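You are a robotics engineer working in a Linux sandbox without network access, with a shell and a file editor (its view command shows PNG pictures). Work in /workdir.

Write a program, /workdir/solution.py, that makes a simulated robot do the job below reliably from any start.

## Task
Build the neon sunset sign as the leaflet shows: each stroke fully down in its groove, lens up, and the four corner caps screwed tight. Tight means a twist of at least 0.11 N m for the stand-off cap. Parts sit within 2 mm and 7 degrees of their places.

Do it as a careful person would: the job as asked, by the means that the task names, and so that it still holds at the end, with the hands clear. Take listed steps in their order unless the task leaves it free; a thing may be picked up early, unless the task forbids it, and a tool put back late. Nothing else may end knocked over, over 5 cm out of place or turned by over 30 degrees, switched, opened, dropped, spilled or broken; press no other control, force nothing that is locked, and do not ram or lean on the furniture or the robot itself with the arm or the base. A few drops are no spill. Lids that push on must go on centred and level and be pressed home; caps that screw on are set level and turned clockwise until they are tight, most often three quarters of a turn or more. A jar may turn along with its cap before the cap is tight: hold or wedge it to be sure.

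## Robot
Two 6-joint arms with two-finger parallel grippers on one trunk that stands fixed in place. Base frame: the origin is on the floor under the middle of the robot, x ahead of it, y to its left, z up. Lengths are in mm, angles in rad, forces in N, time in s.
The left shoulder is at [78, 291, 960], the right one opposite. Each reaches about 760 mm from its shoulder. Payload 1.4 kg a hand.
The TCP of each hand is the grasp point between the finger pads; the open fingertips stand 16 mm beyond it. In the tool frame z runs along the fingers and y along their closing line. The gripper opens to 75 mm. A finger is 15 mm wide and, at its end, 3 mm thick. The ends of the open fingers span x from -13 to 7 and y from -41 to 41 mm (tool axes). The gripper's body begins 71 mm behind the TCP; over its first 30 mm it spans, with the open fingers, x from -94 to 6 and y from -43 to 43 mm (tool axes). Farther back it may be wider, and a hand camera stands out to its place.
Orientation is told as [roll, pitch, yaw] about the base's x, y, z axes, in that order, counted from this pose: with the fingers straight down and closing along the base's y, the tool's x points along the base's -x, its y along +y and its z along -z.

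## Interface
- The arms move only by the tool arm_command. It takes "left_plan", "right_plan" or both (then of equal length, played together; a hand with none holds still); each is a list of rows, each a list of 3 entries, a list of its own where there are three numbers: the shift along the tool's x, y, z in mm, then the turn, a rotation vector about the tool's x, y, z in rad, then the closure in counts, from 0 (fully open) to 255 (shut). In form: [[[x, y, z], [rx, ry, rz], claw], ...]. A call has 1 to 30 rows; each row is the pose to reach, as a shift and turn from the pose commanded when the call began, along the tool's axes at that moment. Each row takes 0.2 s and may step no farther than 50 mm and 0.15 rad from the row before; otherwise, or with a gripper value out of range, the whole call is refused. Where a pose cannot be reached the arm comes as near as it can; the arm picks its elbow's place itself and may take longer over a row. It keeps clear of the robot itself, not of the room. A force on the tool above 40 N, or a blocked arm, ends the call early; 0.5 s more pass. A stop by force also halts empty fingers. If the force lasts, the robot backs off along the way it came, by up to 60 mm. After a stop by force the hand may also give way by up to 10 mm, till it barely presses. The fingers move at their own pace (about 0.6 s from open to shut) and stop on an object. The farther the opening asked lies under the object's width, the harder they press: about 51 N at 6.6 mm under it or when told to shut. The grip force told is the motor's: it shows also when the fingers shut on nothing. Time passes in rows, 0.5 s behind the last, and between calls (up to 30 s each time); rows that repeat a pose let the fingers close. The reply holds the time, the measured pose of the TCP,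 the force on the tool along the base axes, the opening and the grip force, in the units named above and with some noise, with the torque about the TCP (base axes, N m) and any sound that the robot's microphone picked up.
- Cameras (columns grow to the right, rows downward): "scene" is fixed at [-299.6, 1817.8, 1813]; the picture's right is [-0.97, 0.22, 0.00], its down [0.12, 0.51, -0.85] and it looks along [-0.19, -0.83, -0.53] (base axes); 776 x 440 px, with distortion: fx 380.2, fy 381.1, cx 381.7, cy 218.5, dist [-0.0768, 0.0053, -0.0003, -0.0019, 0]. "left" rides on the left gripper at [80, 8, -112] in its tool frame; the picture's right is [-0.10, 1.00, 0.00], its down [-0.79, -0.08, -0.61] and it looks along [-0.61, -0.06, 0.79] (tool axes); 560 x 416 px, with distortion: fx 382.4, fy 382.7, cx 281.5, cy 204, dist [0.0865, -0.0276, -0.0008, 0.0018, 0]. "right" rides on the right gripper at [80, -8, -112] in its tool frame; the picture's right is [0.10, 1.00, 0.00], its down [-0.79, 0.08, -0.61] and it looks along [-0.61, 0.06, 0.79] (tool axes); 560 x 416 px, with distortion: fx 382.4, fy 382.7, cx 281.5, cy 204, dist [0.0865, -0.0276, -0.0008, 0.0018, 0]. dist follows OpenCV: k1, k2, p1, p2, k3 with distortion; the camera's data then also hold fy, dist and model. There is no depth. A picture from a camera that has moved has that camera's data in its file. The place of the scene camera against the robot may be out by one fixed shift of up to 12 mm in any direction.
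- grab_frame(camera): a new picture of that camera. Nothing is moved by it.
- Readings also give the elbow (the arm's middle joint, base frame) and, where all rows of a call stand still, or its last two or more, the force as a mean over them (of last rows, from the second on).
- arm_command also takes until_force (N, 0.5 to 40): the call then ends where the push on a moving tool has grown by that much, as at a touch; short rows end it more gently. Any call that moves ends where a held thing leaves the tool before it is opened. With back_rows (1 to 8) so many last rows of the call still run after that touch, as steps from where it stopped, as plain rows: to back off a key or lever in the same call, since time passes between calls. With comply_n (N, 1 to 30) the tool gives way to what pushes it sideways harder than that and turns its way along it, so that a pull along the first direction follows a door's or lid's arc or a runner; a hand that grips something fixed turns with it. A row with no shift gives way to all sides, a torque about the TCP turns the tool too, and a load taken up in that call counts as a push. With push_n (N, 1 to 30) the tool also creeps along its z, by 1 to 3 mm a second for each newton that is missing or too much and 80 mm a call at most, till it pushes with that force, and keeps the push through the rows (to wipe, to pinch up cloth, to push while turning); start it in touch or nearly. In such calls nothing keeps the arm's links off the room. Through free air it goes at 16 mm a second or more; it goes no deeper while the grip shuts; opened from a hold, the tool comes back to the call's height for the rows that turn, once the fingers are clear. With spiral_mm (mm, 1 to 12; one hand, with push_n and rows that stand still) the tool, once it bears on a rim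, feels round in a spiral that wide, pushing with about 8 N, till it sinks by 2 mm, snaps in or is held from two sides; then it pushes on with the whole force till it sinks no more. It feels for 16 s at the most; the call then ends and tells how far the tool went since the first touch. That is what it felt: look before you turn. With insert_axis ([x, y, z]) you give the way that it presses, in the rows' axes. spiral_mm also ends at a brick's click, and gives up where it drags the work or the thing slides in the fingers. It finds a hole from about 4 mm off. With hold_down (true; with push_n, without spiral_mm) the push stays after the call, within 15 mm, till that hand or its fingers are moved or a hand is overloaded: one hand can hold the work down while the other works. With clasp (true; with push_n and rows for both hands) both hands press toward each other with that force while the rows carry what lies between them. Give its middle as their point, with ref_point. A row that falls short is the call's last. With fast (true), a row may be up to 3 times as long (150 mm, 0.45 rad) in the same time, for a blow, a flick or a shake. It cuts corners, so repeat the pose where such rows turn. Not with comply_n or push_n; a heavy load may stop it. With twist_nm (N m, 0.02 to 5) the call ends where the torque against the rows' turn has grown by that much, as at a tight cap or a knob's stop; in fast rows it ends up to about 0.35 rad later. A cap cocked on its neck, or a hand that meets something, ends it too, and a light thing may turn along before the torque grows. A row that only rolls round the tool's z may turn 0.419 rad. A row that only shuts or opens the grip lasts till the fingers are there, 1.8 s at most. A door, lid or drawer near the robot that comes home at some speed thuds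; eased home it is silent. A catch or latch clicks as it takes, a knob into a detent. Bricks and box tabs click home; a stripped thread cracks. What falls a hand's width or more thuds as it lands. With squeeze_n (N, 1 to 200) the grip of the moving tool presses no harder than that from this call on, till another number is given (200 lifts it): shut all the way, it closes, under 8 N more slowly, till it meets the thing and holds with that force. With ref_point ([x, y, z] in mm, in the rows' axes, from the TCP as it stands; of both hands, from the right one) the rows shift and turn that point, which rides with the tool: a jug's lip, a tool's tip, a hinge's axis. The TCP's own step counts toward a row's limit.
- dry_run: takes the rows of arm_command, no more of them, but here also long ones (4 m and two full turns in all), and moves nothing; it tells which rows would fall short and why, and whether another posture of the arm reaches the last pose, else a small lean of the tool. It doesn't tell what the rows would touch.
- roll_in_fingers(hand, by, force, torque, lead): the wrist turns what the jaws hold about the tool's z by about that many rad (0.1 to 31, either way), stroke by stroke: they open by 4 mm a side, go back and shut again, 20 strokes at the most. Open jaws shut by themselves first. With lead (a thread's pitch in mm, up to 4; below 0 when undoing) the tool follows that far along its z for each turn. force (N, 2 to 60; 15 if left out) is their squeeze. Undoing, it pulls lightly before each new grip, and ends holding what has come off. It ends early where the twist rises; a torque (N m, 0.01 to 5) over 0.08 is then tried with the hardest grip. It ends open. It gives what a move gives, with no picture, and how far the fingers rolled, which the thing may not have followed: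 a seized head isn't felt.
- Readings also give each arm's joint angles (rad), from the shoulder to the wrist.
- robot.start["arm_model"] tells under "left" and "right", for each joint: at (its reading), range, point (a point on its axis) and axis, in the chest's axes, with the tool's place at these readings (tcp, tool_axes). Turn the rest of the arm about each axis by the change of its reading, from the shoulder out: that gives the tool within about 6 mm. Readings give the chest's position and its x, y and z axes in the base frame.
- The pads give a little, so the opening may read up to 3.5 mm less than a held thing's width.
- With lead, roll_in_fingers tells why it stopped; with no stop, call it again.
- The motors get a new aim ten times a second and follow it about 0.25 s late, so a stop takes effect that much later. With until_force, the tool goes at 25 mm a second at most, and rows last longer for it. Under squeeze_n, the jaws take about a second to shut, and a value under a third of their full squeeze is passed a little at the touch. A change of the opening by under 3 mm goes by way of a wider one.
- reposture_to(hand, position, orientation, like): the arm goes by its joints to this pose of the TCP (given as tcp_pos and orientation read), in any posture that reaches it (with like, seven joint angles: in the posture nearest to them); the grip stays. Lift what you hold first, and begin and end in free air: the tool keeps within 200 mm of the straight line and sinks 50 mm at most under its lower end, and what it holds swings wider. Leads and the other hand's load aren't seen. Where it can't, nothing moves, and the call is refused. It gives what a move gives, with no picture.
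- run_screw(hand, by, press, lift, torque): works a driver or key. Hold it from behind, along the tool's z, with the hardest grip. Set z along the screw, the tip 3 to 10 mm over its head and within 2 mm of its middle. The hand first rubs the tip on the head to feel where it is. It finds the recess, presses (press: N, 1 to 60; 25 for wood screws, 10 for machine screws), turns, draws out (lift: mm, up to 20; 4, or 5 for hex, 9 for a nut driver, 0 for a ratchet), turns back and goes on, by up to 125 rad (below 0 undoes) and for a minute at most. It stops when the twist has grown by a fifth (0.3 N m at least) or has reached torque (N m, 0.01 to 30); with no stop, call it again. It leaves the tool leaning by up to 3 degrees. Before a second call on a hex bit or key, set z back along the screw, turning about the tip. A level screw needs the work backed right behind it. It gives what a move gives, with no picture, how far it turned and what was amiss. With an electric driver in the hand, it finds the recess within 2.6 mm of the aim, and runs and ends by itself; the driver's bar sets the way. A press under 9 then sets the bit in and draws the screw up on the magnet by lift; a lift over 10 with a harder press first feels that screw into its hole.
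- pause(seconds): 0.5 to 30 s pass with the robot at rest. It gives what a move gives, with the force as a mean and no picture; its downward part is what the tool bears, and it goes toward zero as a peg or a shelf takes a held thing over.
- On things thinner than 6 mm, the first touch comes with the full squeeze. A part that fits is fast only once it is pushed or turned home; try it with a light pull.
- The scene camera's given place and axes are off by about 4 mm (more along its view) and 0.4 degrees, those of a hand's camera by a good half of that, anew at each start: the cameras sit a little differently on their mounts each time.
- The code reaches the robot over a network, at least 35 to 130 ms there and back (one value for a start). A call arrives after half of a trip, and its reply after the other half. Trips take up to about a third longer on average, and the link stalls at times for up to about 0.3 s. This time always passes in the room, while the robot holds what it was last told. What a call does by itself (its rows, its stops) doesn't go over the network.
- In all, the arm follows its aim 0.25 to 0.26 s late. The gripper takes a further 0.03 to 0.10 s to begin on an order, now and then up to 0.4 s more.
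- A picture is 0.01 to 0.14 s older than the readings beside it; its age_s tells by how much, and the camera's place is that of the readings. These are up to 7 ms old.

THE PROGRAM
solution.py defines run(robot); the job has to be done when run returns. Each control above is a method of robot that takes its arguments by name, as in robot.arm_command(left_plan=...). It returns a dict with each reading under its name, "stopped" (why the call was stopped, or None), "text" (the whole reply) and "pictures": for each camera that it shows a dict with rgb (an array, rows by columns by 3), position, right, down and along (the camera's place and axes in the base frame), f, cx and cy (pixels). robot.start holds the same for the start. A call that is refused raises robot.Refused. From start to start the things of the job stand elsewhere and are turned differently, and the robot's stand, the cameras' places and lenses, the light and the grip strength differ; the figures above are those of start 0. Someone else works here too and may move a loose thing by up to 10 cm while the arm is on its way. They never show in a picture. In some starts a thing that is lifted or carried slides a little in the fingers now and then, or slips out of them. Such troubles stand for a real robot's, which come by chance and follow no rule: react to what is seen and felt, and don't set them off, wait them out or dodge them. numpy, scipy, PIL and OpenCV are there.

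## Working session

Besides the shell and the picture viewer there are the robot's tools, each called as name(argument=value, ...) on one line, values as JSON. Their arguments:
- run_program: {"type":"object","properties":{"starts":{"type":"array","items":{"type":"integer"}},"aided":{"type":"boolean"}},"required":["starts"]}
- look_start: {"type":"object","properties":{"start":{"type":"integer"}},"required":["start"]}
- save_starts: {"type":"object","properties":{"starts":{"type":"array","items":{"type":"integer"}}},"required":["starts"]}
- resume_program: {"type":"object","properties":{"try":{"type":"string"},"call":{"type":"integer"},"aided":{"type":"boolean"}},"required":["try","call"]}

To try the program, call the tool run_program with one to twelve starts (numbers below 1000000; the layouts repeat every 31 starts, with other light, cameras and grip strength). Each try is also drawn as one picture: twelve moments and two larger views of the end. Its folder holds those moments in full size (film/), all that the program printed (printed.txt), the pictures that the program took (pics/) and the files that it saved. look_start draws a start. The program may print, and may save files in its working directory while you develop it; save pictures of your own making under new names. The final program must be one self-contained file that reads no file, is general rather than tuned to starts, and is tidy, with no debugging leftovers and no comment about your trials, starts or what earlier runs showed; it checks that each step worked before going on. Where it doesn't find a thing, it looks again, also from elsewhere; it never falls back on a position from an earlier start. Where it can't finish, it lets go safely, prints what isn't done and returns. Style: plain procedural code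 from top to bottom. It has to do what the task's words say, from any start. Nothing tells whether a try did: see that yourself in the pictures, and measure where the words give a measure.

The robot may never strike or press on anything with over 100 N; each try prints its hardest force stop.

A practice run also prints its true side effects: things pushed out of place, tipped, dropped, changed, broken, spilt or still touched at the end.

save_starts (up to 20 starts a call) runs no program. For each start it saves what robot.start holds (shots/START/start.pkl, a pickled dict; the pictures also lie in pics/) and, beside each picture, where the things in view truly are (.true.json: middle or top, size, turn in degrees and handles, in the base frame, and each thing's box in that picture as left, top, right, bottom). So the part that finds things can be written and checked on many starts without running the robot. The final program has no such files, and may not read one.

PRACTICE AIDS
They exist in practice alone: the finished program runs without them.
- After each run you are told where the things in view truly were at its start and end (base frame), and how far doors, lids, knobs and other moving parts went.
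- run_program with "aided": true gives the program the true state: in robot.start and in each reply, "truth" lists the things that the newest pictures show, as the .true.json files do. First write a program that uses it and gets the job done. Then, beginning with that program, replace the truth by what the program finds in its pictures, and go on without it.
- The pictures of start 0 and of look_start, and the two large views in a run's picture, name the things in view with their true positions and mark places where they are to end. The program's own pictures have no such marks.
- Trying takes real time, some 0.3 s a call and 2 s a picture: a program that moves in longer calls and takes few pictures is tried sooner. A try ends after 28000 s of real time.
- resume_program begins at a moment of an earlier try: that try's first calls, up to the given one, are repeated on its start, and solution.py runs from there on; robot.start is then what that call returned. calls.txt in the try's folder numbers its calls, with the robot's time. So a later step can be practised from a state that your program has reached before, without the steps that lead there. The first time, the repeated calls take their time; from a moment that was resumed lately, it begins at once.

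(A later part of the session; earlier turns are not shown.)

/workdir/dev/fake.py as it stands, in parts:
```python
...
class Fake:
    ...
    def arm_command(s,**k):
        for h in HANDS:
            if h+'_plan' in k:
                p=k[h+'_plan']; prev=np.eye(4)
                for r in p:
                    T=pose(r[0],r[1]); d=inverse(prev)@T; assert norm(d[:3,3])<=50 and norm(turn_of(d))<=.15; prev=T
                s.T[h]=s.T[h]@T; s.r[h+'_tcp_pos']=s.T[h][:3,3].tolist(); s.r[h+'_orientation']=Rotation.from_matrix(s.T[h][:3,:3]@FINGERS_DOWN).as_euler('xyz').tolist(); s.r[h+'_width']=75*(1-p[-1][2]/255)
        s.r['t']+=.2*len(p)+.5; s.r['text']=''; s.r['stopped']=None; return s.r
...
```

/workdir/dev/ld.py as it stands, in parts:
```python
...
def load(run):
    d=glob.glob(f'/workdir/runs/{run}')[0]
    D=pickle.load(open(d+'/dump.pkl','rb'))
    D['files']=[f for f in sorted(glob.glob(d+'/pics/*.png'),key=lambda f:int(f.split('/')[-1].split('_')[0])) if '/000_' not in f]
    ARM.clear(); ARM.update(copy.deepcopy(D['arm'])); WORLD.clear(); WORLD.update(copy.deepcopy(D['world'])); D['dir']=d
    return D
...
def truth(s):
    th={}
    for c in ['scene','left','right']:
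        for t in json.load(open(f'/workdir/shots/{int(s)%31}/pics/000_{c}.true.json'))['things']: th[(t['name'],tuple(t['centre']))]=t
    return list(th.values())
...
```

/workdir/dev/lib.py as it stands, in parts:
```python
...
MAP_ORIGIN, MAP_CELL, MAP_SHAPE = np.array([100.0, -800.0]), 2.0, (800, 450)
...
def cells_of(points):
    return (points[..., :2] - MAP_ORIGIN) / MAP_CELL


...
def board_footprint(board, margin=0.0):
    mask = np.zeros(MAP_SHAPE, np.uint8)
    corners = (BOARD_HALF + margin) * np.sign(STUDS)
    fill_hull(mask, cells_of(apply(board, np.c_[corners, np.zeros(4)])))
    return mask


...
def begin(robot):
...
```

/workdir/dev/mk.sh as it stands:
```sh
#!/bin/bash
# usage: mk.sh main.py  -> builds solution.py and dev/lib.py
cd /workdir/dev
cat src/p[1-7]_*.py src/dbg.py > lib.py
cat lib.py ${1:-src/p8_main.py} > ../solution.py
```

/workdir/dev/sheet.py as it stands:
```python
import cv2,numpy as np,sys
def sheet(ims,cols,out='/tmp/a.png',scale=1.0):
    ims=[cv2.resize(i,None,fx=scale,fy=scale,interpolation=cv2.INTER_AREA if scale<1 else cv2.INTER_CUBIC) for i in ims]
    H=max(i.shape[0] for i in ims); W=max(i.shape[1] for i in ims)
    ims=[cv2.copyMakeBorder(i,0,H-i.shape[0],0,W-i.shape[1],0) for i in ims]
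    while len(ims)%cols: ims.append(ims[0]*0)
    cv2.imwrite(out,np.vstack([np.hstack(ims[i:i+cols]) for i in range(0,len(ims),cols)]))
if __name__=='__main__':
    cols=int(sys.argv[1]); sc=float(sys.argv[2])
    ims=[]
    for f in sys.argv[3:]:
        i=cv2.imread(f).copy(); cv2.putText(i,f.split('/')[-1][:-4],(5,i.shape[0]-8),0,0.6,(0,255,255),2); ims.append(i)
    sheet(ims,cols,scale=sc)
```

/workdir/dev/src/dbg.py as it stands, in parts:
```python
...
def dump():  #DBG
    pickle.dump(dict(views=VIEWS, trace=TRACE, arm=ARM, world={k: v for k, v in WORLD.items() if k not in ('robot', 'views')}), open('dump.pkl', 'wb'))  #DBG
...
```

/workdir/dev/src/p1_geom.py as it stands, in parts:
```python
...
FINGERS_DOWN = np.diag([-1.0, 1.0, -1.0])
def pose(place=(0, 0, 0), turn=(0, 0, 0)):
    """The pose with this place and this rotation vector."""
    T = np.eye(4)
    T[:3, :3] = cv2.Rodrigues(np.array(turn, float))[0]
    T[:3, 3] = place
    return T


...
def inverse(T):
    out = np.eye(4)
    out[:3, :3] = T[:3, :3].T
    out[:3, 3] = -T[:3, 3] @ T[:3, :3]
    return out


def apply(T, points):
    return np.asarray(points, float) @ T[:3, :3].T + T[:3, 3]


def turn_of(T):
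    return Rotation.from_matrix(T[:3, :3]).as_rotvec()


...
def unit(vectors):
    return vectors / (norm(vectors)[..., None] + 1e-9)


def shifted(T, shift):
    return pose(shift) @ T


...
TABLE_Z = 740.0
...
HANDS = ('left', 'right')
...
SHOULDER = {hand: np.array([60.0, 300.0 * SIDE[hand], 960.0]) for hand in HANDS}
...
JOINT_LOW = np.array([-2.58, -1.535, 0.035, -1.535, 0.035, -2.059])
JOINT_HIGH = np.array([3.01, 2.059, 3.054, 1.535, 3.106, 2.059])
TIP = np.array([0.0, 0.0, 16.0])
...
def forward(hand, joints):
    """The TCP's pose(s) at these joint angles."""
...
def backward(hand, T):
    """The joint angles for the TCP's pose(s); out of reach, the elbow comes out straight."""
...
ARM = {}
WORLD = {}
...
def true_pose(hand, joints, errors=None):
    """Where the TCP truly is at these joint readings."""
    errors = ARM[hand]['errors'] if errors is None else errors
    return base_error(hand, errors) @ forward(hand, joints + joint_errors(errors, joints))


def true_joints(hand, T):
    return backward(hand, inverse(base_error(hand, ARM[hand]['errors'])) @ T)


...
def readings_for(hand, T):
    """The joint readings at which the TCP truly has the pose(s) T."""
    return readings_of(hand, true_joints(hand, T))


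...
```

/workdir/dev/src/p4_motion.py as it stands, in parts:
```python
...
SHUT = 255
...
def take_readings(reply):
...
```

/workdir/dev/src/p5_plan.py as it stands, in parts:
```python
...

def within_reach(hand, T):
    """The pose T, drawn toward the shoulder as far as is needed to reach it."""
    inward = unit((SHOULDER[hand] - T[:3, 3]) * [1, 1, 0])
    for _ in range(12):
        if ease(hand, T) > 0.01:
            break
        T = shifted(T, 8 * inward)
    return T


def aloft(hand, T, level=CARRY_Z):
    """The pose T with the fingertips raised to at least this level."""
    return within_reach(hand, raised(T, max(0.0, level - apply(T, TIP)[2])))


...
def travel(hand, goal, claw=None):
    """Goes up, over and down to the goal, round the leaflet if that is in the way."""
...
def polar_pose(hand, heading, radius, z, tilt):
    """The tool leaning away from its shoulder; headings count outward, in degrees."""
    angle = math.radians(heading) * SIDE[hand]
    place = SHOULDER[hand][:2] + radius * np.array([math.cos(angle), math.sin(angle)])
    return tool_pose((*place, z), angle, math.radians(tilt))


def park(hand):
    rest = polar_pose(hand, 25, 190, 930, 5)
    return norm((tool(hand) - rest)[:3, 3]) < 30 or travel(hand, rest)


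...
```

```bash
cd /workdir/dev; python - <<'E'
from ld import *
import pickle
for n in range(0,31,1):
    s=pickle.load(open(f'../shots/{n}/start.pkl','rb'))
    print(n,np.round(s['left_tcp_pos']),np.round(s['left_joint angles'],2),np.round(s['right_tcp_pos']),np.round(s['right_joint angles'],2))
E
```

```text
0 [296. 156. 995.] [0.48 0.17 0.   1.58 1.39 1.58 0.48] [ 278. -439.  973.] [-0.48  0.09  0.    1.76  1.29  1.59 -0.48]
1 [ 301.  256. 1022.] [0.15 0.07 0.   1.58 1.48 1.58 0.15] [ 299. -395.  972.] [-0.31  0.11  0.    1.74  1.3   1.59 -0.31]
2 [327. 225. 975.] [0.24 0.18 0.   1.65 1.31 1.58 0.24] [270. -55. 976.] [0.77 0.29 0.   1.51 1.32 1.57 0.77]
3 [318. 103. 975.] [0.58 0.34 0.   1.44 1.35 1.57 0.58] [ 258. -469.  973.] [-0.6   0.08  0.    1.77  1.29  1.59 -0.6 ]
4 [272.  35. 975.] [0.8  0.37 0.   1.4  1.36 1.58 0.8 ] [ 327. -221.  975.] [0.25 0.19 0.   1.64 1.31 1.57 0.25]
5 [298. 148. 975.] [0.5  0.2  0.   1.62 1.34 1.58 0.5 ] [ 276. -441.  974.] [-0.49  0.09  0.    1.76  1.29  1.59 -0.48]
6 [304. 139. 975.] [0.51 0.22 0.   1.61 1.31 1.57 0.51] [ 259. -470. 1005.] [-0.6   0.09  0.    1.63  1.41  1.58 -0.61]
7 [ 283.  177. 1020.] [0.43 0.09 0.   1.57 1.48 1.57 0.43] [ 310. -122.  975.] [0.54 0.27 0.   1.54 1.33 1.57 0.54]
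8 [ 289.  424. 1001.] [-0.42  0.1   0.    1.64  1.4   1.59 -0.41] [ 326. -224. 1006.] [0.24 0.18 0.   1.52 1.44 1.57 0.24]
9 [ 287.  170. 1026.] [0.44 0.12 0.   1.51 1.51 1.56 0.44] [319. -98. 975.] [0.58 0.35 0.   1.44 1.35 1.57 0.59]
10 [328. 217. 974.] [0.25 0.19 0.   1.63 1.31 1.56 0.25] [ 290. -418.  972.] [-0.4   0.1   0.    1.75  1.29  1.59 -0.39]
11 [314. 242. 976.] [0.19 0.11 0.   1.72 1.3  1.57 0.19] [ 290. -419.  974.] [-0.4   0.1   0.    1.74  1.29  1.59 -0.4 ]
12 [274. 445. 974.] [-0.51  0.08  0.    1.76  1.29  1.57 -0.51] [ 280. -181. 1000.] [0.42 0.07 0.   1.67 1.4  1.57 0.42]
13 [314. 116. 975.] [0.55 0.29 0.   1.51 1.33 1.56 0.55] [ 287. -170. 1026.] [0.44 0.12 0.   1.51 1.51 1.57 0.44]
14 [293. 267. 974.] [0.12 0.01 0.   1.83 1.28 1.57 0.12] [271. -27. 975.] [0.82 0.39 0.   1.37 1.37 1.56 0.82]
15 [ 317.  236. 1026.] [0.21 0.16 0.   1.47 1.52 1.58 0.21] [ 288. -423.  973.] [-0.42  0.1   0.    1.75  1.29  1.59 -0.41]
16 [ 296.  155. 1027.] [0.48 0.18 0.   1.44 1.52 1.57 0.48] [ 264. -464.  973.] [-0.58  0.09  0.    1.76  1.28  1.59 -0.57]
17 [308. 131. 976.] [0.53 0.25 0.   1.57 1.33 1.57 0.52] [ 306. -141.  978.] [0.5  0.21 0.   1.6  1.32 1.58 0.5 ]
18 [270.  50. 975.] [0.78 0.32 0.   1.47 1.34 1.58 0.78] [ 325. -225. 1004.] [0.24 0.18 0.   1.54 1.42 1.57 0.24]
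19 [346. 195. 976.] [0.31 0.27 0.   1.53 1.33 1.58 0.31] [ 271. -450. 1018.] [-0.52  0.09  0.    1.58  1.46  1.58 -0.52]
20 [ 244.  483. 1006.] [-0.67  0.07  0.    1.65  1.41  1.58 -0.67] [ 259.  -89. 1019.] [0.72 0.2  0.   1.45 1.49 1.57 0.72]
21 [ 284.  276. 1020.] [ 0.09 -0.    0.    1.67  1.47  1.57  0.09] [ 302. -392.  972.] [-0.3   0.11  0.    1.75  1.29  1.58 -0.3 ]
22 [ 317.  237. 1012.] [0.2  0.13 0.   1.56 1.44 1.57 0.2 ] [270. -48. 974.] [0.78 0.32 0.   1.47 1.34 1.58 0.78]
23 [ 306.  138. 1017.] [0.51 0.22 0.   1.43 1.48 1.57 0.51] [ 251. -474.  973.] [-0.63  0.08  0.    1.78  1.29  1.58 -0.63]
24 [315. 108. 975.] [0.57 0.32 0.   1.47 1.35 1.56 0.56] [ 320. -232. 1031.] [0.22 0.16 0.   1.45 1.52 1.57 0.22]
25 [293. 160. 975.] [0.46 0.14 0.   1.7  1.3  1.56 0.46] [321. -94. 974.] [0.6  0.37 0.   1.4  1.36 1.58 0.59]
26 [339. 198. 978.] [0.3  0.26 0.   1.54 1.35 1.57 0.3 ] [271. -34. 974.] [0.81 0.37 0.   1.4  1.36 1.57 0.8 ]
27 [297. 153. 975.] [0.48 0.17 0.   1.66 1.31 1.56 0.48] [ 290. -426.  999.] [-0.43  0.1   0.    1.64  1.38  1.58 -0.42]
28 [329. 219. 975.] [0.25 0.19 0.   1.64 1.31 1.57 0.25] [ 298. -405.  972.] [-0.35  0.11  0.    1.74  1.29  1.59 -0.34]
29 [ 297.  156. 1001.] [0.48 0.16 0.   1.56 1.41 1.58 0.48] [ 269. -449.  971.] [-0.52  0.08  0.    1.78  1.28  1.59 -0.52]
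30 [ 296.  266. 1014.] [0.12 0.02 0.   1.66 1.44 1.57 0.12] [ 295. -408.  973.] [-0.36  0.1   0.    1.74  1.3   1.59 -0.36]
```

```bash
cd /workdir/dev; python - <<'E'
from ld import *
D=load('011_start25')
T=D['trace']
import re
print(len(T))
prev=None
for i,(tag,r,aims) in enumerate(T):
    if 33<i<75:
        for h in HANDS:
            if prev is not None and np.abs(aims[h]-prev[h]).max()>1e-9 or prev is None:
                Tr=pose(r[h+'_tcp_pos']); Tr[:3,:3]=Rotation.from_euler('xyz',r[h+'_orientation']).as_matrix()@FINGERS_DOWN
                q=backward(h,Tr); qa=backward(h,aims[h]); qp=backward(h,prev[h])
                print(i,h[0],r['t'],'step',np.degrees(qa-qp).round(2),'lag',np.degrees(qa-q).round(2),'pos',(aims[h]-Tr)[:3,3].round(1), 'w',r[h+'_width'])
    prev=aims
print(T[50][1]['text'])
E
```

```text
62
34 r 90.3 step [  6.76  10.1  -12.55  12.3    1.6  -98.61] lag [ 0.12  0.35  0.26 -0.09  0.18 -0.29] pos [-1.6 -1.2 -3.3] w 0.0
35 r 94.1 step [-64.5  -49.75  31.61  23.62   0.85  12.57] lag [-0.2  -0.17 -0.05  0.55 -0.21  0.12] pos [-1.8  0.9  1. ] w 0.0
36 l 103.0 step [ 50.01  78.44 -75.81 -27.74 -20.74 -31.29] lag [ 0.09 -0.12  1.17 -0.72 -0.08 -0.24] pos [-2.3 -0.  -4.5] w 44.6
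37 l 104.5 step [ 0.27  1.77  3.58 -5.46  1.05  1.55] lag [ 0.12  0.29  0.16 -0.28  0.42  0.4 ] pos [-0.8  0.1 -3.6] w 44.6
38 l 106.2 step [ 0.26  1.21  0.95 -2.34  0.4   0.55] lag [ 0.08 -0.05  0.9  -0.87  0.01  0.17] pos [-1.4 -0.3 -3.4] w 44.6
39 l 106.9 step [-0.22 -0.58 -0.   -0.   -0.66 -0.35] lag [-0.16 -0.48  0.82 -0.75 -0.16 -0.04] pos [0.9 1.  1.3] w 44.6
40 l 107.7 step [-0.06 -0.24  0.28 -0.28  0.48  0.3 ] lag [ 0.05 -0.46  0.   -0.04  0.29  0.06] pos [ 1.6 -0.5  4.5] w 44.6
41 l 108.7 step [ 0.27  0.73 -0.77  0.77  0.05 -0.3 ] lag [-0.02 -0.25  0.97 -0.67 -0.15 -0.21] pos [-1.3  0.5 -2. ] w 44.6
42 l 109.4 step [-0.21 -0.5   0.49 -0.49 -0.53 -0.06] lag [-0.02 -0.64  0.91 -0.53  0.06 -0.09] pos [-0.1  0.5  2. ] w 44.6
43 l 110.2 step [ 0.21 -0.39 -0.   -0.25  0.48  0.36] lag [ 0.27 -0.79  0.83 -0.68  0.25  0.16] pos [-0.  -2.4  4.2] w 44.6
44 l 111.8 step [-0.  0.  0.  0.  0.  0.] lag [ 0.05 -0.85  0.8  -0.6   0.16  0.22] pos [ 0.9 -0.7  4.9] w 32.4
45 l 114.2 step [ -7.97 -25.64  34.99  10.62 -14.95 -41.17] lag [-0.3   0.31 -0.09 -0.27 -0.13 -0.31] pos [ 1.9  1.6 -1.7] w 32.4
46 l 115.7 step [-0.46  2.55  1.55 -3.72 -1.51 -0.09] lag [-0.14  0.47 -0.22 -0.15 -0.26 -0.28] pos [ 1.   0.2 -2.3] w 32.4
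47 l 116.6 step [ 0.39  0.14 -0.5   0.49  0.56  0.46] lag [ 0.22  0.36 -0.09 -0.29  0.06  0.17] pos [-0.2 -1.7 -2.3] w 32.4
48 l 117.3 step [ 0.12 -0.72  0.43 -0.5  -0.48 -0.05] lag [ 0.05 -0.25  0.41 -0.62 -0.2  -0.03] pos [ 0.3 -1.1  0.7] w 32.4
49 l 118.1 step [-0.33  0.08  0.2  -0.27  0.48 -0.25] lag [-0.04 -0.18  0.48 -0.54  0.11 -0.07] pos [ 0.1  0.6 -0.5] w 32.4
50 l 118.9 step [ 0.21  0.05  0.07  0.16 -0.48  0.3 ] lag [-0.1  -0.01  0.07 -0.16 -0.29 -0.14] pos [ 0.4 -0.1  0.1] w 32.4
51 l 119.7 step [-0.21  0.36 -0.69  0.61 -0.05 -0.3 ] lag [-0.11  0.18 -0.43  0.25 -0.29 -0.27] pos [ 1.3 -0.3  0.7] w 32.4
52 l 120.7 step [-0.12  0.49 -0.12 -0.88 -0.07 -0.27] lag [-0.13  0.23 -0.16 -0.19 -0.13 -0.08] pos [ 1.4  0.3 -0.8] w 32.4
53 l 121.5 step [ 0.04 -0.07  0.64  0.42  0.53  0.42] lag [-0.27  0.18  0.35  0.13  0.32  0.04] pos [-1.9  3.8 -3.3] w 32.4
54 l 122.2 step [-0.21 -0.05  0.14 -0.42  0.08 -0.3 ] lag [-0.24  0.1   0.35 -0.08  0.09 -0.13] pos [-1.1  2.6 -2.4] w 32.4
55 l 123.0 step [ 0.38 -0.37 -0.11  0.42 -0.56  0.04] lag [-0.15 -0.23  0.23  0.34 -0.48 -0.29] pos [-1.8  0.5  1.1] w 32.4
56 l 123.8 step [-0.25  0.07 -0.07  0.13 -0.24 -0.18] lag [-0.1  -0.19  0.08  0.51 -0.4  -0.25] pos [-1.8  0.3  1.2] w 32.4
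57 l 124.8 step [ 0.26  0.81  0.23 -1.13  0.72  0.44] lag [-0.03  0.53  0.35 -0.51  0.07  0.16] pos [-1.6  0.9 -5.4] w 32.4
58 l 125.7 step [-0.21  0.42  0.3  -0.57 -0.48 -0.05] lag [ 0.02  0.96  0.4  -0.75 -0.08 -0.06] pos [-2.3  0.3 -8.6] w 32.4
59 l 126.7 step [ 0.21  0.45  0.25 -0.66  0.48 -0.25] lag [ 0.13  1.43  0.4  -1.05  0.37 -0.38] pos [ -2.3   0.8 -12.5] w 32.4
60 l 127.7 step [-0.  0.  0.  0.  0.  0.] lag [ 0.21  1.1   0.41 -1.05  0.46  0.2 ] pos [ -2.    0.2 -10.1] w 37.7
61 l 128.7 step [-0.23 -4.21 -2.45  6.21 -0.47 -0.22] lag [-0.03 -0.62 -0.23  0.56  0.07 -0.05] pos [0.9 0.2 5.5] w 37.7
t: 118.9
left_tcp_pos: [482.0, 107.3, 795.8]
left_orientation: [0.028, -0.627, -1.63]
left_force: [6.5, -0.8, -1.4]
left_wrist_torque: [0.04, 0.04, -0.06]
left_width: 32.4
left_grasp_force: 51.1
left_joint angles: [0.302, 0.773, 0.0, 1.536, 0.63, 0.974, -1.258]
left_elbow: [255.1, 239.1, 1151.7]
right_tcp_pos: [227.7, -377.0, 945.8]
right_orientation: [0.002, -0.052, -0.538]
right_force: [0.4, 0.2, 0.4]
right_wrist_torque: [-0.03, 0.01, 0.03]
right_width: 0.0
right_grasp_force: 37.4
right_joint angles: [-0.449, -0.208, 0.0, 2.14, 1.159, 1.574, 0.089]
right_elbow: [27.7, -286.4, 1216.9]
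left joints allow a turn about the tool's z of: [0.698, -3.491]
chest position: [0.1, 0.1, 960.0]
chest axes: [[1.0, 0.0, 0.0], [0.0, 1.0, 0.0], [0.0, 0.0, 1.0]]
```

```bash
cd /workdir/dev; python - <<'E'
import re
s=open('src/p5_plan.py').read()
old=s[s.index('def within_reach'):s.index('def aloft')]
new='''def within_reach(hand, T):
    """The pose T, drawn toward the shoulder and leant as far as is needed to reach it."""
    inward = unit((SHOULDER[hand] - T[:3, 3]) * [1, 1, 0])
    for _ in range(20):
        if min(true_joints(hand, T)[2], readings_for(hand, T)[2]) > 0.43:
            break
        T = shifted(T, 6 * inward)
    joints = readings_for(hand, T)
    allowed = np.clip(joints, JOINT_LOW + 0.03, JOINT_HIGH - 0.03)
    return T if np.array_equal(joints, allowed) else true_pose(hand, allowed)


'''
open('src/p5_plan.py','w').write(s.replace(old,new))
E
cat > x_servo.py <<'E'
def play(hand, qs, **o):
    arm=ARM[hand]
    rows=[forward(hand,q) for q in qs]
    steps=[inverse(arm['aim'])@T for T in rows]
    plan=[[s[:3,3].tolist(),turn_of(s).tolist(),arm['claw']] for s in steps]
    arm['aim']=rows[-1]
    reply=WORLD['robot'].arm_command(**{hand+'_plan':plan},**o)
    take_readings(reply); return reply
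REC=[]
def rec(tag,hand,reply):
    REC.append((tag,reply['t'],backward(hand,ARM[hand]['aim']),ARM[hand]['joints'].copy(),np.delete(reply[hand+'_joint angles'],2),ARM[hand]['aim'].copy(),ARM[hand]['read'].copy(),reply[hand+'_force']))
def work(robot):
    begin(robot)
    for h in HANDS: park(h)
    h='left'
    travel(h,polar_pose(h,-30,450,850,15),SHUT)
    q0=backward(h,ARM[h]['aim'])
    rng=np.random.default_rng(0)
    if robot.start['left_tcp_pos'][1]<200:
        for j in range(6):
            e=np.eye(6)[j]
            for k in list(range(1,19))+list(range(17,-1,-1)):
                rec(('stair',j,k),h,play(h,[q0+e*np.radians(0.08*k)]))
    else:
        d=np.radians([1.5,-1.5,-1.5,1.5,1.5,1.5])
        for rep in range(3):
            play(h,[q0+d*2]); rec(('drift',rep,0),h,play(h,[q0]))
            for k in range(4):
                r=robot.pause(seconds=[.5,.5,1,3][k]); take_readings(r); rec(('drift',rep,k+1),h,r)
        for name,prof in [('step',[0]),('slow',[.6,.35,.2,.1,.04,0]),('lin',list(np.linspace(.9,0,10))),('vslow',list(np.linspace(1,0,21)[1:]**2))]:
            for rep in range(6):
                q=q0+np.radians(rng.uniform(-.3,.3,6))
                play(h,[q+d*rng.uniform(.9,1.1,6)]); rec((name,rep),h,play(h,[q+d*s for s in prof]))
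        for name,amp,n,hold in [('dither8',1.0,8,1),('dither14',1.0,14,1),('dither8x2',0.7,8,2)]:
            for rep in range(6):
                q=q0+np.radians(rng.uniform(-.3,.3,6))
                play(h,[q+np.radians(rng.uniform(-2,2,6))])
                rec((name,rep),h,play(h,[q+d/1.5*amp*(1-i/n)*(-1)**i for i in range(n+1) for _ in range(hold)]))
def run(robot):
    t0=time.time()
    try: work(robot)
    finally: print('real', time.time()-t0); pickle.dump(REC,open('rec.pkl','wb'))
E
./mk.sh x_servo.py; python -c "import lib"
```

```text
(no output)
```

run_program(starts=[0,1])

```text
start 0: the program ran to its end; ended at 175 s after 219 calls; force stops 0; side effects: none; picture: runs/012_start0/film.png
truly, at the start (base frame, mm): grooved backboard middle [498.0, -26.0, 760.0], turned -95.0 degrees; neon sun middle [485.0, 318.0, 748.0], turned 123.0 degrees; neon ray middle [432.0, 231.0, 748.0], turned -164.0 degrees; neon ray middle [346.0, 328.0, 748.0], turned -123.0 degrees; neon ray middle [341.0, -314.0, 748.0], turned 141.0 degrees; neon ray middle [396.0, -432.0, 748.0], turned 116.0 degrees; neon ray middle [322.0, -129.0, 748.0], turned -109.0 degrees; neon hull middle [475.0, -391.0, 748.0], turned -165.0 degrees; neon mainsail middle [698.0, 337.0, 748.0], turned 20.0 degrees; neon jib middle [431.0, -315.0, 748.0], turned -90.0 degrees; long neon wave middle [331.0, 227.0, 748.0], turned 41.0 degrees; long neon wave middle [654.0, -364.0, 748.0], turned 99.0 degrees; long neon wave middle [428.0, 419.0, 748.0], turned 50.0 degrees; short neon wave middle [620.0, 262.0, 748.0], turned 97.0 degrees; neon gull middle [574.0, -411.0, 748.0], turned 160.0 degrees; neon gull middle [317.0, 46.0, 748.0], turned 12.0 degrees
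truly, at the end (base frame, mm): grooved backboard middle [498.0, -26.0, 760.0], turned -95.0 degrees; neon sun middle [485.0, 318.0, 748.0], turned 123.0 degrees; neon ray middle [432.0, 231.0, 748.0], turned -164.0 degrees; neon ray middle [346.0, 328.0, 748.0], turned -123.0 degrees; neon ray middle [341.0, -314.0, 748.0], turned 141.0 degrees; neon ray middle [396.0, -432.0, 748.0], turned 116.0 degrees; neon ray middle [322.0, -129.0, 748.0], turned -109.0 degrees; neon hull middle [475.0, -391.0, 748.0], turned -165.0 degrees; neon mainsail middle [698.0, 337.0, 748.0], turned 20.0 degrees; neon jib middle [431.0, -315.0, 748.0], turned -90.0 degrees; long neon wave middle [331.0, 227.0, 748.0], turned 41.0 degrees; long neon wave middle [654.0, -364.0, 748.0], turned 99.0 degrees; long neon wave middle [428.0, 419.0, 748.0], turned 50.0 degrees; short neon wave middle [506.0, -301.0, 748.0], turned 131.0 degrees; short neon wave middle [620.0, 262.0, 748.0], turned 97.0 degrees; neon gull middle [574.0, -411.0, 748.0], turned 160.0 degrees
real 298.8172867298126

start 1: the program ran to its end; ended at 192 s after 105 calls; force stops 0; side effects: none; picture: runs/012_start1/film.png
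truly, at the start (base frame, mm): grooved backboard middle [481.0, 70.0, 760.0], turned -90.0 degrees; neon sun middle [645.0, 194.0, 748.0], turned 91.0 degrees; neon ray middle [603.0, 408.0, 748.0], turned 77.0 degrees; neon ray middle [517.0, 304.0, 748.0], turned 47.0 degrees; neon ray middle [562.0, -309.0, 748.0], turned 49.0 degrees; neon ray middle [604.0, -334.0, 748.0], turned -75.0 degrees; neon hull middle [603.0, -185.0, 748.0], turned 86.0 degrees; neon mainsail middle [746.0, 395.0, 748.0], turned -76.0 degrees; neon jib middle [433.0, -254.0, 748.0], turned 80.0 degrees; long neon wave middle [340.0, 332.0, 748.0], turned -147.0 degrees; long neon wave middle [304.0, -406.0, 748.0], turned -173.0 degrees; long neon wave middle [376.0, 500.0, 748.0], turned 168.0 degrees; short neon wave middle [283.0, -164.0, 748.0], turned -78.0 degrees; short neon wave middle [315.0, 224.0, 748.0], turned 43.0 degrees; neon gull middle [530.0, -144.0, 748.0], turned 174.0 degrees; neon gull middle [499.0, 469.0, 748.0], turned 170.0 degrees
truly, at the end (base frame, mm): grooved backboard middle [481.0, 70.0, 760.0], turned -90.0 degrees; neon sun middle [645.0, 194.0, 748.0], turned 91.0 degrees; neon ray middle [603.0, 408.0, 748.0], turned 77.0 degrees; neon ray middle [517.0, 304.0, 748.0], turned 47.0 degrees; neon ray middle [519.0, -203.0, 748.0], turned -15.0 degrees; neon hull middle [603.0, -185.0, 748.0], turned 86.0 degrees; neon mainsail middle [746.0, 395.0, 748.0], turned -76.0 degrees; neon jib middle [433.0, -254.0, 748.0], turned 80.0 degrees; long neon wave middle [340.0, 332.0, 748.0], turned -147.0 degrees; long neon wave middle [304.0, -406.0, 748.0], turned -173.0 degrees; long neon wave middle [376.0, 500.0, 748.0], turned 168.0 degrees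; short neon wave middle [283.0, -164.0, 748.0], turned -78.0 degrees; short neon wave middle [315.0, 224.0, 748.0], turned 43.0 degrees; neon gull middle [530.0, -144.0, 748.0], turned 174.0 degrees; neon gull middle [499.0, 469.0, 748.0], turned 170.0 degrees; stand-off cap middle [304.0, 135.0, 747.0], turned -3.0 degrees
real 303.03140902519226
```

```bash
cd /workdir/dev; python - <<'E'
from ld import *
R=pickle.load(open('../runs/012_start0/rec.pkl','rb'))
q0=None
for j in range(6):
    rows=[r for r in R if r[0][1]==j]
    a=np.degrees([r[2] for r in rows]); q=np.degrees([r[3] for r in rows])
    print(j,'lag',' '.join('%.2f'%x for x in (a-q)[:,j]))
    print('   others ptp',np.ptp(q,axis=0).round(2), 'mean lag',(a-q).mean(0).round(2))
R=pickle.load(open('../runs/012_start1/rec.pkl','rb'))
for r in R:
    print(r[0],r[1],np.degrees(r[2]-r[3]).round(2),(apply(r[5],TIP)-apply(r[6],TIP)).round(1))
E
```

```text
0 lag 0.08 0.08 0.15 0.19 0.18 0.27 0.19 0.24 0.20 0.23 0.24 0.18 0.27 0.26 0.23 0.25 0.18 0.18 0.23 0.31 0.21 0.20 0.03 0.01 -0.07 -0.07 -0.16 -0.12 -0.07 -0.15 -0.10 -0.17 -0.15 -0.19 -0.12 -0.09
   others ptp [1.26 0.34 0.53 0.62 0.22 0.44] mean lag [ 0.09  0.15  0.1  -0.12  0.03  0.08]
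1 lag 0.12 0.14 0.23 0.17 0.24 0.24 0.32 0.48 0.39 0.50 0.58 0.44 0.53 0.72 0.73 0.81 0.26 0.20 0.12 0.12 0.04 -0.02 -0.12 -0.20 -0.26 -0.32 -0.42 -0.45 -0.53 -0.66 -0.70 -0.66 -0.68 -0.83 -0.62 -0.69
   others ptp [0.29 1.28 0.8  0.75 0.38 0.2 ] mean lag [-0.07  0.01  0.13 -0.11  0.   -0.02]
2 lag 0.23 0.29 0.20 0.19 0.26 0.18 0.07 0.08 -0.10 -0.23 -0.16 -0.08 0.01 0.12 0.22 0.14 -0.02 0.22 0.14 0.06 0.23 0.22 0.06 -0.07 0.03 0.22 0.15 0.36 0.58 0.37 -0.35 -0.29 -0.07 -0.13 0.18 0.32
   others ptp [0.21 0.58 1.7  0.83 0.24 0.16] mean lag [-0.01 -0.19  0.1  -0.09  0.04  0.07]
3 lag -0.21 -0.13 0.10 0.02 0.10 0.21 0.16 0.24 0.40 -0.33 -0.30 -0.22 -0.27 -0.24 -0.01 0.12 0.20 -0.28 -0.40 0.16 0.03 -0.07 -0.26 -0.36 -0.44 -0.60 0.02 -0.25 -0.21 -0.49 -0.43 -0.49 -0.57 -0.00 -0.08 -0.15
   others ptp [0.24 0.2  0.69 1.62 0.26 0.14] mean lag [-0.01 -0.12  0.24 -0.14  0.03  0.08]
4 lag 0.10 0.18 0.28 0.36 0.44 -0.04 0.18 0.26 0.35 0.43 0.50 0.58 0.44 0.51 0.32 0.39 0.47 0.55 0.47 0.39 0.31 0.23 0.15 0.07 0.11 0.04 -0.06 -0.14 0.08 0.01 -0.07 -0.17 -0.25 -0.33 -0.17 -0.25
   others ptp [0.36 0.1  0.16 0.33 0.93 0.19] mean lag [-0.03 -0.1   0.12 -0.11  0.19  0.09]
5 lag 0.21 0.27 0.35 0.43 0.16 0.24 0.32 0.40 0.48 0.19 0.27 0.35 0.43 0.13 0.21 0.29 0.37 0.45 0.37 0.29 0.21 0.13 0.05 -0.03 -0.11 -0.19 0.01 -0.02 -0.10 -0.02 -0.10 -0.18 -0.26 -0.34 -0.11 -0.19
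   others ptp [0.17 0.17 0.25 0.27 0.32 1.12] mean lag [-0.01 -0.07  0.05  0.02 -0.21  0.14]
('drift', 0, 0) 9.8 [-0.02  0.65  0.15 -0.53 -0.28 -0.01] [-0.1 -0.8 -5.4]
('drift', 0, 1) 10.9 [-0.04  0.75  0.03 -0.39 -0.43 -0.14] [-0.4 -0.9 -5.6]
('drift', 0, 2) 12.0 [-0.03  0.67  0.17 -0.57 -0.43 -0.13] [-0.3 -1.  -5.6]
('drift', 0, 3) 13.6 [-0.03  0.66  0.16 -0.55 -0.43 -0.13] [-0.3 -1.  -5.5]
('drift', 0, 4) 17.4 [-0.04  0.67  0.1  -0.49 -0.43 -0.14] [-0.2 -1.  -5.3]
('drift', 1, 0) 19.0 [ 0.09  0.54  0.66 -0.86 -0.14 -0.12] [-1.2 -0.6 -6.8]
('drift', 1, 1) 20.1 [ 0.12  0.57  0.66 -0.89 -0.25 -0.1 ] [-1.5 -1.1 -7. ]
('drift', 1, 2) 21.2 [ 0.11  0.59  0.61 -0.86 -0.25 -0.1 ] [-1.4 -1.1 -6.9]
('drift', 1, 3) 22.9 [ 0.13  0.62  0.51 -0.79 -0.25 -0.09] [-1.3 -1.3 -6.7]
('drift', 1, 4) 26.5 [ 0.12  0.63  0.46 -0.76 -0.25 -0.1 ] [-1.2 -1.3 -6.6]
('drift', 2, 0) 28.1 [-0.24  0.48  0.04 -0.08 -0.26 -0.33] [-0.1  1.5 -3.8]
('drift', 2, 1) 29.2 [-0.12  0.38  0.19 -0.23 -0.26 -0.33] [-0.4  0.7 -3.6]
('drift', 2, 2) 30.3 [-0.13  0.39  0.14 -0.19 -0.26 -0.34] [-0.3  0.7 -3.5]
('drift', 2, 3) 31.9 [-0.13  0.39  0.14 -0.19 -0.26 -0.34] [-0.3  0.7 -3.5]
('drift', 2, 4) 35.5 [-0.12  0.41  0.06 -0.13 -0.26 -0.33] [-0.2  0.6 -3.3]
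('step', 0) 37.2 [-0.17  0.55  0.06 -0.06 -0.11 -0.21] [-0.4  1.6 -4.4]
('step', 1) 38.8 [-0.19  0.57  0.25 -0.2   0.03 -0.24] [-0.5  2.3 -5.4]
('step', 2) 40.5 [-0.22  0.78 -0.49  0.22 -0.24 -0.4 ] [ 0.8  1.  -3.6]
('step', 3) 42.1 [-0.14  0.58  0.19 -0.15 -0.01 -0.12] [-0.8  1.8 -5.2]
('step', 4) 43.9 [-0.14  0.69 -0.3   0.1  -0.1  -0.43] [ 0.4  1.  -3.8]
('step', 5) 45.5 [-0.34  0.72  0.13 -0.15 -0.48 -0.38] [-0.5  1.9 -6. ]
('slow', 0) 48.1 [-0.13  0.28  0.1  -0.28 -0.32 -0.12] [ 0.2  0.  -2.5]
('slow', 1) 50.9 [-0.09  0.28  0.26 -0.25 -0.19 -0.17] [-0.7  0.6 -3.2]
('slow', 2) 53.5 [-0.06  0.52 -0.03 -0.02 -0.31 -0.23] [-0.9  0.1 -3.7]
('slow', 3) 56.2 [-0.14  0.49 -0.37  0.25 -0.03 -0.26] [ 0.6  1.1 -2.1]
('slow', 4) 58.8 [-0.16  0.4  -0.23  0.15 -0.27 -0.21] [ 0.1  0.6 -2. ]
('slow', 5) 61.5 [-0.13  0.4  -0.33  0.17 -0.37 -0.12] [ 0.2 -0.2 -1.6]
('lin', 0) 64.9 [-0.05  0.33  0.22 -0.23 -0.29 -0.07] [-1.   0.  -3.4]
('lin', 1) 68.4 [-0.22  0.01  0.15 -0.1  -0.52 -0.22] [-0.3  0.4 -0.7]
('lin', 2) 71.8 [ 0.01  0.47 -0.4   0.19 -0.3  -0.29] [ 0.  -0.9 -1.7]
('lin', 3) 75.2 [-0.12  0.64 -0.36  0.31 -0.36 -0.14] [-0.6  0.2 -3.2]
('lin', 4) 78.7 [-0.09  0.58 -0.25  0.09 -0.29 -0.26] [-0.1  0.  -3.2]
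('lin', 5) 82.1 [-0.2   0.43 -0.02 -0.06 -0.25 -0.36] [ 0.1  1.2 -3.1]
('vslow', 0) 87.6 [-0.16  0.57 -0.25  0.11 -0.37 -0.42] [-0.   0.5 -3.2]
('vslow', 1) 93.1 [-0.22  0.81 -0.51  0.26 -0.32 -0.41] [ 0.6  0.8 -3.8]
('vslow', 2) 98.5 [-0.01  0.57 -0.37  0.12 -0.1  -0.42] [ 0.3 -0.1 -2.6]
('vslow', 3) 104.0 [-0.06  0.43 -0.18  0.02 -0.16 -0.2 ] [ 0.1  0.1 -2.4]
('vslow', 4) 109.4 [-0.37  0.55 -0.44  0.31 -0.64 -0.35] [ 0.6  1.  -2.2]
('vslow', 5) 114.9 [-0.2   0.13  0.31 -0.44 -0.37 -0.46] [ 0.3  0.6 -2.2]
('dither8', 0) 118.1 [ 0.03 -0.21  0.38 -0.28  0.02  0.06] [-0.5  0.  -0.1]
('dither8', 1) 121.3 [-0.08  0.12 -0.61  0.26  0.05 -0.22] [ 2.2 -0.1  1.8]
('dither8', 2) 124.8 [ 0.09 -0.17  0.42 -0.3   0.12  0.2 ] [-0.8 -0.1 -0.6]
('dither8', 3) 128.0 [-0.02  0.2  -0.19  0.3  -0.04  0.05] [-0.6  0.3 -0.8]
('dither8', 4) 131.3 [ 0.04  0.2  -0.07 -0.07 -0.13  0.06] [-0.1 -0.8 -1.2]
('dither8', 5) 134.5 [-0.05  0.16 -0.13  0.06  0.14 -0.02] [ 0.5  0.7 -0.7]
('dither14', 0) 139.1 [ 0.12 -0.02 -0.32  0.1   0.09  0.14] [ 0.8 -1.3  1.6]
('dither14', 1) 143.5 [ 0.07  0.23 -0.16  0.06 -0.04  0.03] [-0.2 -0.7 -1. ]
('dither14', 2) 147.9 [ 0.03 -0.04  0.04 -0.25 -0.03  0.11] [ 0.6 -0.9  0.2]
('dither14', 3) 152.4 [ 0.11  0.24 -0.1  -0.04  0.02  0.12] [-0.2 -0.9 -1.3]
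('dither14', 4) 156.8 [ 0.14 -0.   -0.33 -0.02  0.02  0.1 ] [ 1.2 -2.   1.6]
('dither14', 5) 161.3 [-0.04  0.14 -0.31  0.14  0.01 -0.14] [1.  0.  0.3]
('dither8x2', 0) 166.3 [ 0.14  0.16 -0.27  0.06  0.32  0.29] [ 0.6 -0.7  0. ]
('dither8x2', 1) 171.4 [ 0.04  0.02 -0.    0.04  0.05  0.1 ] [-0.3 -0.1 -0.2]
('dither8x2', 2) 176.5 [ 0.    0.15 -0.26  0.12  0.02 -0.02] [ 0.6 -0.3  0.1]
('dither8x2', 3) 181.5 [ 0.13 -0.07 -0.47  0.35  0.18 -0.06] [ 0.9 -0.9  2.6]
('dither8x2', 4) 186.5 [ 0.04  0.09 -0.23  0.04  0.15 -0.1 ] [ 0.9 -0.2  0.3]
('dither8x2', 5) 191.6 [-0.05  0.1  -0.32  0.28 -0.02  0.06] [0.4 0.  0.6]
```

```bash
cd /workdir/dev; python - <<'E'
from ld import *
R=pickle.load(open('../runs/012_start0/rec.pkl','rb'))
for j in (0,2):
    rows=[r for r in R if r[0][1]==j]
    for r in rows[:24]:
        print(r[0],np.degrees(r[2]-r[3]).round(2),np.degrees(r[2]-r[4]).round(2),(apply(r[5],TIP)-apply(r[6],TIP)).round(1),np.round(r[7],1))
print(np.degrees(rows[0][2]))
E
```

```text
('stair', 0, 1) [ 0.08  0.22  0.17 -0.34  0.04  0.12] [ 0.11  0.27  0.16 -0.23  0.    0.15] [-0.2 -0.6 -2.3] [-0.5  1.3 -0.4]
('stair', 0, 2) [ 0.08  0.22  0.16 -0.34  0.02  0.04] [ 0.07  0.27  0.16 -0.23  0.    0.03] [-0.2 -0.6 -2.3] [-0.4  0.6  0.6]
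('stair', 0, 3) [ 0.15  0.16  0.27 -0.38  0.01  0.03] [ 0.15  0.27  0.16 -0.23  0.    0.03] [-0.7 -1.  -2.3] [-0.6  0.6  0.6]
('stair', 0, 4) [ 0.19  0.16  0.26 -0.38  0.   -0.01] [ 0.18  0.27  0.16 -0.23  0.   -0.08] [-0.8 -1.2 -2.3] [-0.9  0.6 -0.1]
('stair', 0, 5) [ 0.18  0.17  0.21 -0.22  0.08  0.29] [ 0.14  0.27  0.16 -0.17  0.    0.21] [-1.1 -0.9 -2.2] [-0.2  1.   0.3]
('stair', 0, 6) [ 0.27  0.18  0.19 -0.22  0.09  0.3 ] [ 0.22  0.27  0.16 -0.17  0.    0.21] [-1.5 -1.6 -2.2] [-0.1  0.2  0.1]
('stair', 0, 7) [ 0.19  0.18  0.24 -0.26 -0.04  0.26] [ 0.19  0.27  0.16 -0.17  0.    0.21] [-1.4 -1.3 -2.4] [-0.5  0.9 -0.2]
('stair', 0, 8) [ 0.24  0.31  0.   -0.03  0.05  0.17] [ 0.15  0.27  0.04 -0.17  0.    0.15] [-1.3 -1.3 -2.3] [0.4 0.7 0.4]
('stair', 0, 9) [ 0.2   0.23  0.13 -0.2   0.02  0.06] [ 0.18  0.27  0.04 -0.17  0.    0.15] [-1.  -1.2 -2.3] [0.3 0.1 0.7]
('stair', 0, 10) [ 0.23  0.23  0.09 -0.16  0.01  0.01] [ 0.26  0.27  0.04 -0.17  0.    0.03] [-1.1 -1.4 -2.1] [-0.7  0.7  0.3]
('stair', 0, 11) [ 0.24  0.29 -0.01  0.   -0.01 -0.06] [ 0.22  0.27  0.04 -0.06  0.   -0.08] [-1.4 -1.4 -2.1] [ 0.7 -0.2  0.8]
('stair', 0, 12) [ 0.18  0.23 -0.06  0.11  0.03  0.08] [ 0.19  0.27 -0.13  0.17  0.    0.15] [-1.2 -0.9 -1.5] [ 0.5 -0.2  1.1]
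('stair', 0, 13) [ 0.27  0.24 -0.1   0.13  0.03  0.09] [ 0.27  0.27 -0.13  0.17  0.    0.15] [-1.5 -1.5 -1.4] [ 0.3 -0.3 -0.2]
('stair', 0, 14) [ 0.26  0.23 -0.08  0.13  0.04  0.12] [ 0.23  0.27 -0.13  0.17  0.    0.15] [-1.6 -1.4 -1.4] [0.2 0.  0.6]
('stair', 0, 15) [ 0.23  0.24 -0.1   0.14  0.04  0.12] [ 0.25  0.27 -0.13  0.17  0.    0.15] [-1.4 -1.3 -1.4] [ 0.4 -0.7  0.3]
('stair', 0, 16) [ 0.25  0.2  -0.04  0.11  0.02  0.06] [ 0.22  0.27 -0.13  0.17  0.    0.03] [-1.6 -1.3 -1.4] [ 0.7 -0.3 -0.5]
('stair', 0, 17) [ 0.18  0.3  -0.22  0.2  -0.02 -0.09] [ 0.19  0.27 -0.13  0.17  0.    0.03] [-0.9 -1.  -1.3] [0.6 0.4 0.2]
('stair', 0, 18) [ 0.18  0.36 -0.21  0.24  0.18  0.23] [ 0.15  0.38 -0.25  0.23  0.12  0.21] [-1.1 -0.5 -1.8] [ 3.7 -1.8  0.4]
('stair', 0, 17) [ 0.23  0.19 -0.04  0.12  0.07  0.24] [ 0.19  0.27 -0.13  0.23  0.    0.21] [-1.5 -1.1 -1.3] [ 0.4 -0.2 -0.1]
('stair', 0, 16) [ 0.31  0.02  0.27 -0.3   0.18  0.23] [ 0.33 -0.02  0.27 -0.34  0.12  0.21] [-1.2 -1.6 -1.3] [-5.9  3.4 -0.2]
('stair', 0, 15) [ 0.21  0.08  0.31 -0.34  0.06  0.21] [ 0.25  0.15  0.27 -0.23  0.    0.21] [-1.1 -1.2 -1.9] [ 0.5  0.  -1. ]
('stair', 0, 14) [ 0.2   0.06  0.25 -0.26  0.08  0.28] [ 0.17  0.04  0.27 -0.23  0.12  0.21] [-1.1 -1.2 -1.5] [ 0.3 -0.2  0.4]
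('stair', 0, 13) [ 0.03  0.07  0.25 -0.27  0.06  0.19] [-0.02  0.04  0.27 -0.23  0.    0.21] [-0.4 -0.  -1.6] [0.2 0.2 0.2]
('stair', 0, 12) [ 0.01  0.08  0.24 -0.27  0.07  0.25] [ 0.01  0.04  0.27 -0.23  0.    0.21] [-0.2  0.1 -1.6] [ 0.3 -0.4  0.4]
('stair', 2, 1) [-0.07 -0.55  0.23 -0.07  0.03  0.11] [-0.09 -0.42  0.12 -0.06  0.    0.15] [0.4 0.4 3.1] [ 2.  -1.1 -0.9]
('stair', 2, 2) [-0.06 -0.54  0.29 -0.06  0.04  0.12] [-0.09 -0.42  0.2  -0.06  0.    0.03] [0.  0.5 2.7] [ 1.8 -1.1  1.1]
('stair', 2, 3) [ 0.13 -0.51  0.2  -0.2   0.24  0.02] [ 0.14 -0.42  0.11 -0.06  0.23  0.03] [ 0.6 -0.6  3. ] [-5.8  2.4 -0.3]
('stair', 2, 4) [-0.01 -0.4   0.19 -0.11  0.02  0.05] [ 0.03 -0.36  0.19 -0.17  0.    0.03] [ 0.3 -0.1  2.2] [-0.4 -0.1  0.4]
('stair', 2, 5) [-0.03 -0.39  0.26 -0.12  0.02  0.04] [-0.09 -0.36  0.27 -0.17  0.    0.03] [-0.   0.3  1.7] [ 0.6  0.  -1.3]
('stair', 2, 6) [-0.06 -0.29  0.18 -0.05  0.01  0.01] [-0.09 -0.36  0.23 -0.17  0.    0.03] [0.1 0.5 1.3] [ 1.3 -0.5 -0.2]
('stair', 2, 7) [ 0.01 -0.26  0.07  0.05  0.02  0.07] [ 0.03 -0.36  0.2  -0.06  0.    0.15] [-0.1  0.   1.6] [ 1.2 -0.9  0.5]
('stair', 2, 8) [-0.06 -0.34  0.08  0.08  0.02  0.05] [-0.09 -0.36  0.11  0.06  0.    0.03] [0.1 0.5 2.1] [ 2.2 -1.1  0.2]
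('stair', 2, 9) [ 0.08 -0.26 -0.1  -0.08  0.14  0.09] [ 0.03 -0.25 -0.1  -0.06  0.12  0.03] [ 1.1 -1.   2.4] [-5.3  3.7 -0.4]
('stair', 2, 10) [ 0.03 -0.08 -0.23  0.12  0.03  0.09] [ 0.03 -0.13 -0.02 -0.06  0.    0.15] [ 0.7 -0.6  1.6] [-0.7  0.8 -0.3]
('stair', 2, 11) [ 0.01 -0.07 -0.16  0.13  0.02  0.07] [ 0.03 -0.13  0.06 -0.06  0.    0.03] [ 0.4 -0.3  1.2] [ 0.1  0.1 -0.6]
('stair', 2, 12) [ 0.01 -0.07 -0.08  0.13  0.02  0.07] [ 0.03 -0.13  0.14 -0.06  0.    0.03] [-0.  -0.1  0.9] [-0.7  0.3 -0.2]
('stair', 2, 13) [-0.01 -0.12  0.01  0.05  0.02  0.05] [-0.09 -0.13  0.11  0.06  0.    0.03] [0.  0.1 0.8] [ 1.7 -1.  -0.1]
('stair', 2, 14) [-0.05 -0.14  0.12 -0.19  0.01  0.01] [-0.09 -0.13  0.19 -0.23  0.    0.15] [0.6 0.1 0.6] [-1.   0.7  0. ]
('stair', 2, 15) [-0.05 -0.14  0.22 -0.21  0.01  0.01] [-0.09 -0.13  0.27 -0.23  0.    0.15] [0.2 0.3 0.1] [-0.8  1.   0.3]
('stair', 2, 16) [-0.06 -0.09  0.14 -0.1   0.01  0.01] [-0.09 -0.13  0.23 -0.17  0.    0.15] [0.1 0.5 0. ] [ 1.   0.4 -0.2]
('stair', 2, 17) [ 0.09 -0.09 -0.02 -0.03  0.08  0.09] [ 0.14 -0.13  0.14 -0.17  0.12  0.03] [ 0.1 -0.6  0.8] [-4.3  2.5 -0.8]
('stair', 2, 18) [ 0.02 -0.15  0.22 -0.24  0.04  0.14] [ 0.03 -0.13  0.22 -0.17  0.    0.15] [ 0.1 -0.2  0.2] [-1.   0.3 -0.6]
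('stair', 2, 17) [ 0.02 -0.15  0.14 -0.24  0.04  0.14] [ 0.03 -0.13  0.14 -0.17  0.    0.15] [ 0.5 -0.4  0.6] [ 0.4  0.  -0.6]
('stair', 2, 16) [ 0.02 -0.15  0.06 -0.24  0.04  0.14] [ 0.03 -0.13  0.06 -0.17  0.    0.15] [ 0.9 -0.7  0.9] [0.5 0.1 0.1]
('stair', 2, 15) [ 0.08 -0.09  0.23 -0.27  0.03  0.08] [ 0.03 -0.13  0.27 -0.34  0.12  0.15] [-0.2 -0.6 -0.3] [ 1.3 -1.  -0.5]
('stair', 2, 14) [-0.01 -0.13  0.22 -0.3   0.03  0.1 ] [ 0.03 -0.13  0.36 -0.34  0.    0.15] [ 0.4 -0.1  0.1] [-1.3  0.5 -0.6]
('stair', 2, 13) [ 0.01 -0.11  0.06  0.04  0.04  0.12] [-0.09 -0.13  0.11  0.06  0.    0.15] [-0.3  0.1  0.5] [ 2.3 -2.1  0.2]
('stair', 2, 12) [-0.   -0.09 -0.07  0.08  0.03  0.12] [-0.09 -0.13  0.03  0.06  0.    0.15] [ 0.2 -0.1  1. ] [ 1.5 -0.2  0.1]
[29.93700519 38.25383568 79.93397263 47.15614067 89.61339547  0.03397275]
```

```bash
cd /workdir/dev; grep things ../runs/011_start25/log.txt | cut -c1-700; cat > t15.py <<'E'
from ld import *
import sys
D=load(sys.argv[1])
W=D['world']
im=np.zeros(MAP_SHAPE+(3,),np.uint8)
im[W['table']>0]=(90,120,150)
f=W['fixtures']-TABLE_Z
im[f>1]=np.c_[f[f>1]*0+60,np.clip(f[f>1],0,255),f[f>1]*0+200].astype(np.uint8)
im[W['unseen']>0]//=2
im[board_footprint(W['board'])>0]=(60,60,60)
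for t in truth(sys.argv[1].split('start')[1]):
    c=cells_of(np.array(t['centre'],float)); cv2.circle(im,(int(c[0]),int(c[1])),5,(0,255,0),1)
im=np.ascontiguousarray(im.transpose(1,0,2)[::-1,::-1])
cv2.imwrite('/tmp/a.png',im)
E
python t15.py 011_start25
```

```text
[94 c66 v29] things [('cap', [553.0, 247.0], 0.86, 6), ('hull', [483.0, -289.0], 0.87, 7), ('mainsail', [732.0, 373.0], 0.59, 2), ('ray', [430.0, 394.0], 0.88, 3), ('ray', [475.0, -193.0], 0.92, 8), ('ray', [535.0, -356.0], 0.92, 4), ('ray', [595.0, 21.0], 0.96, 6), ('ray', [628.0, -232.0], 0.93, 5), ('short wave', [457.0, 304.0], 0.88, 5), ('sun', [555.0, 370.0], 0.89, 5)]
```

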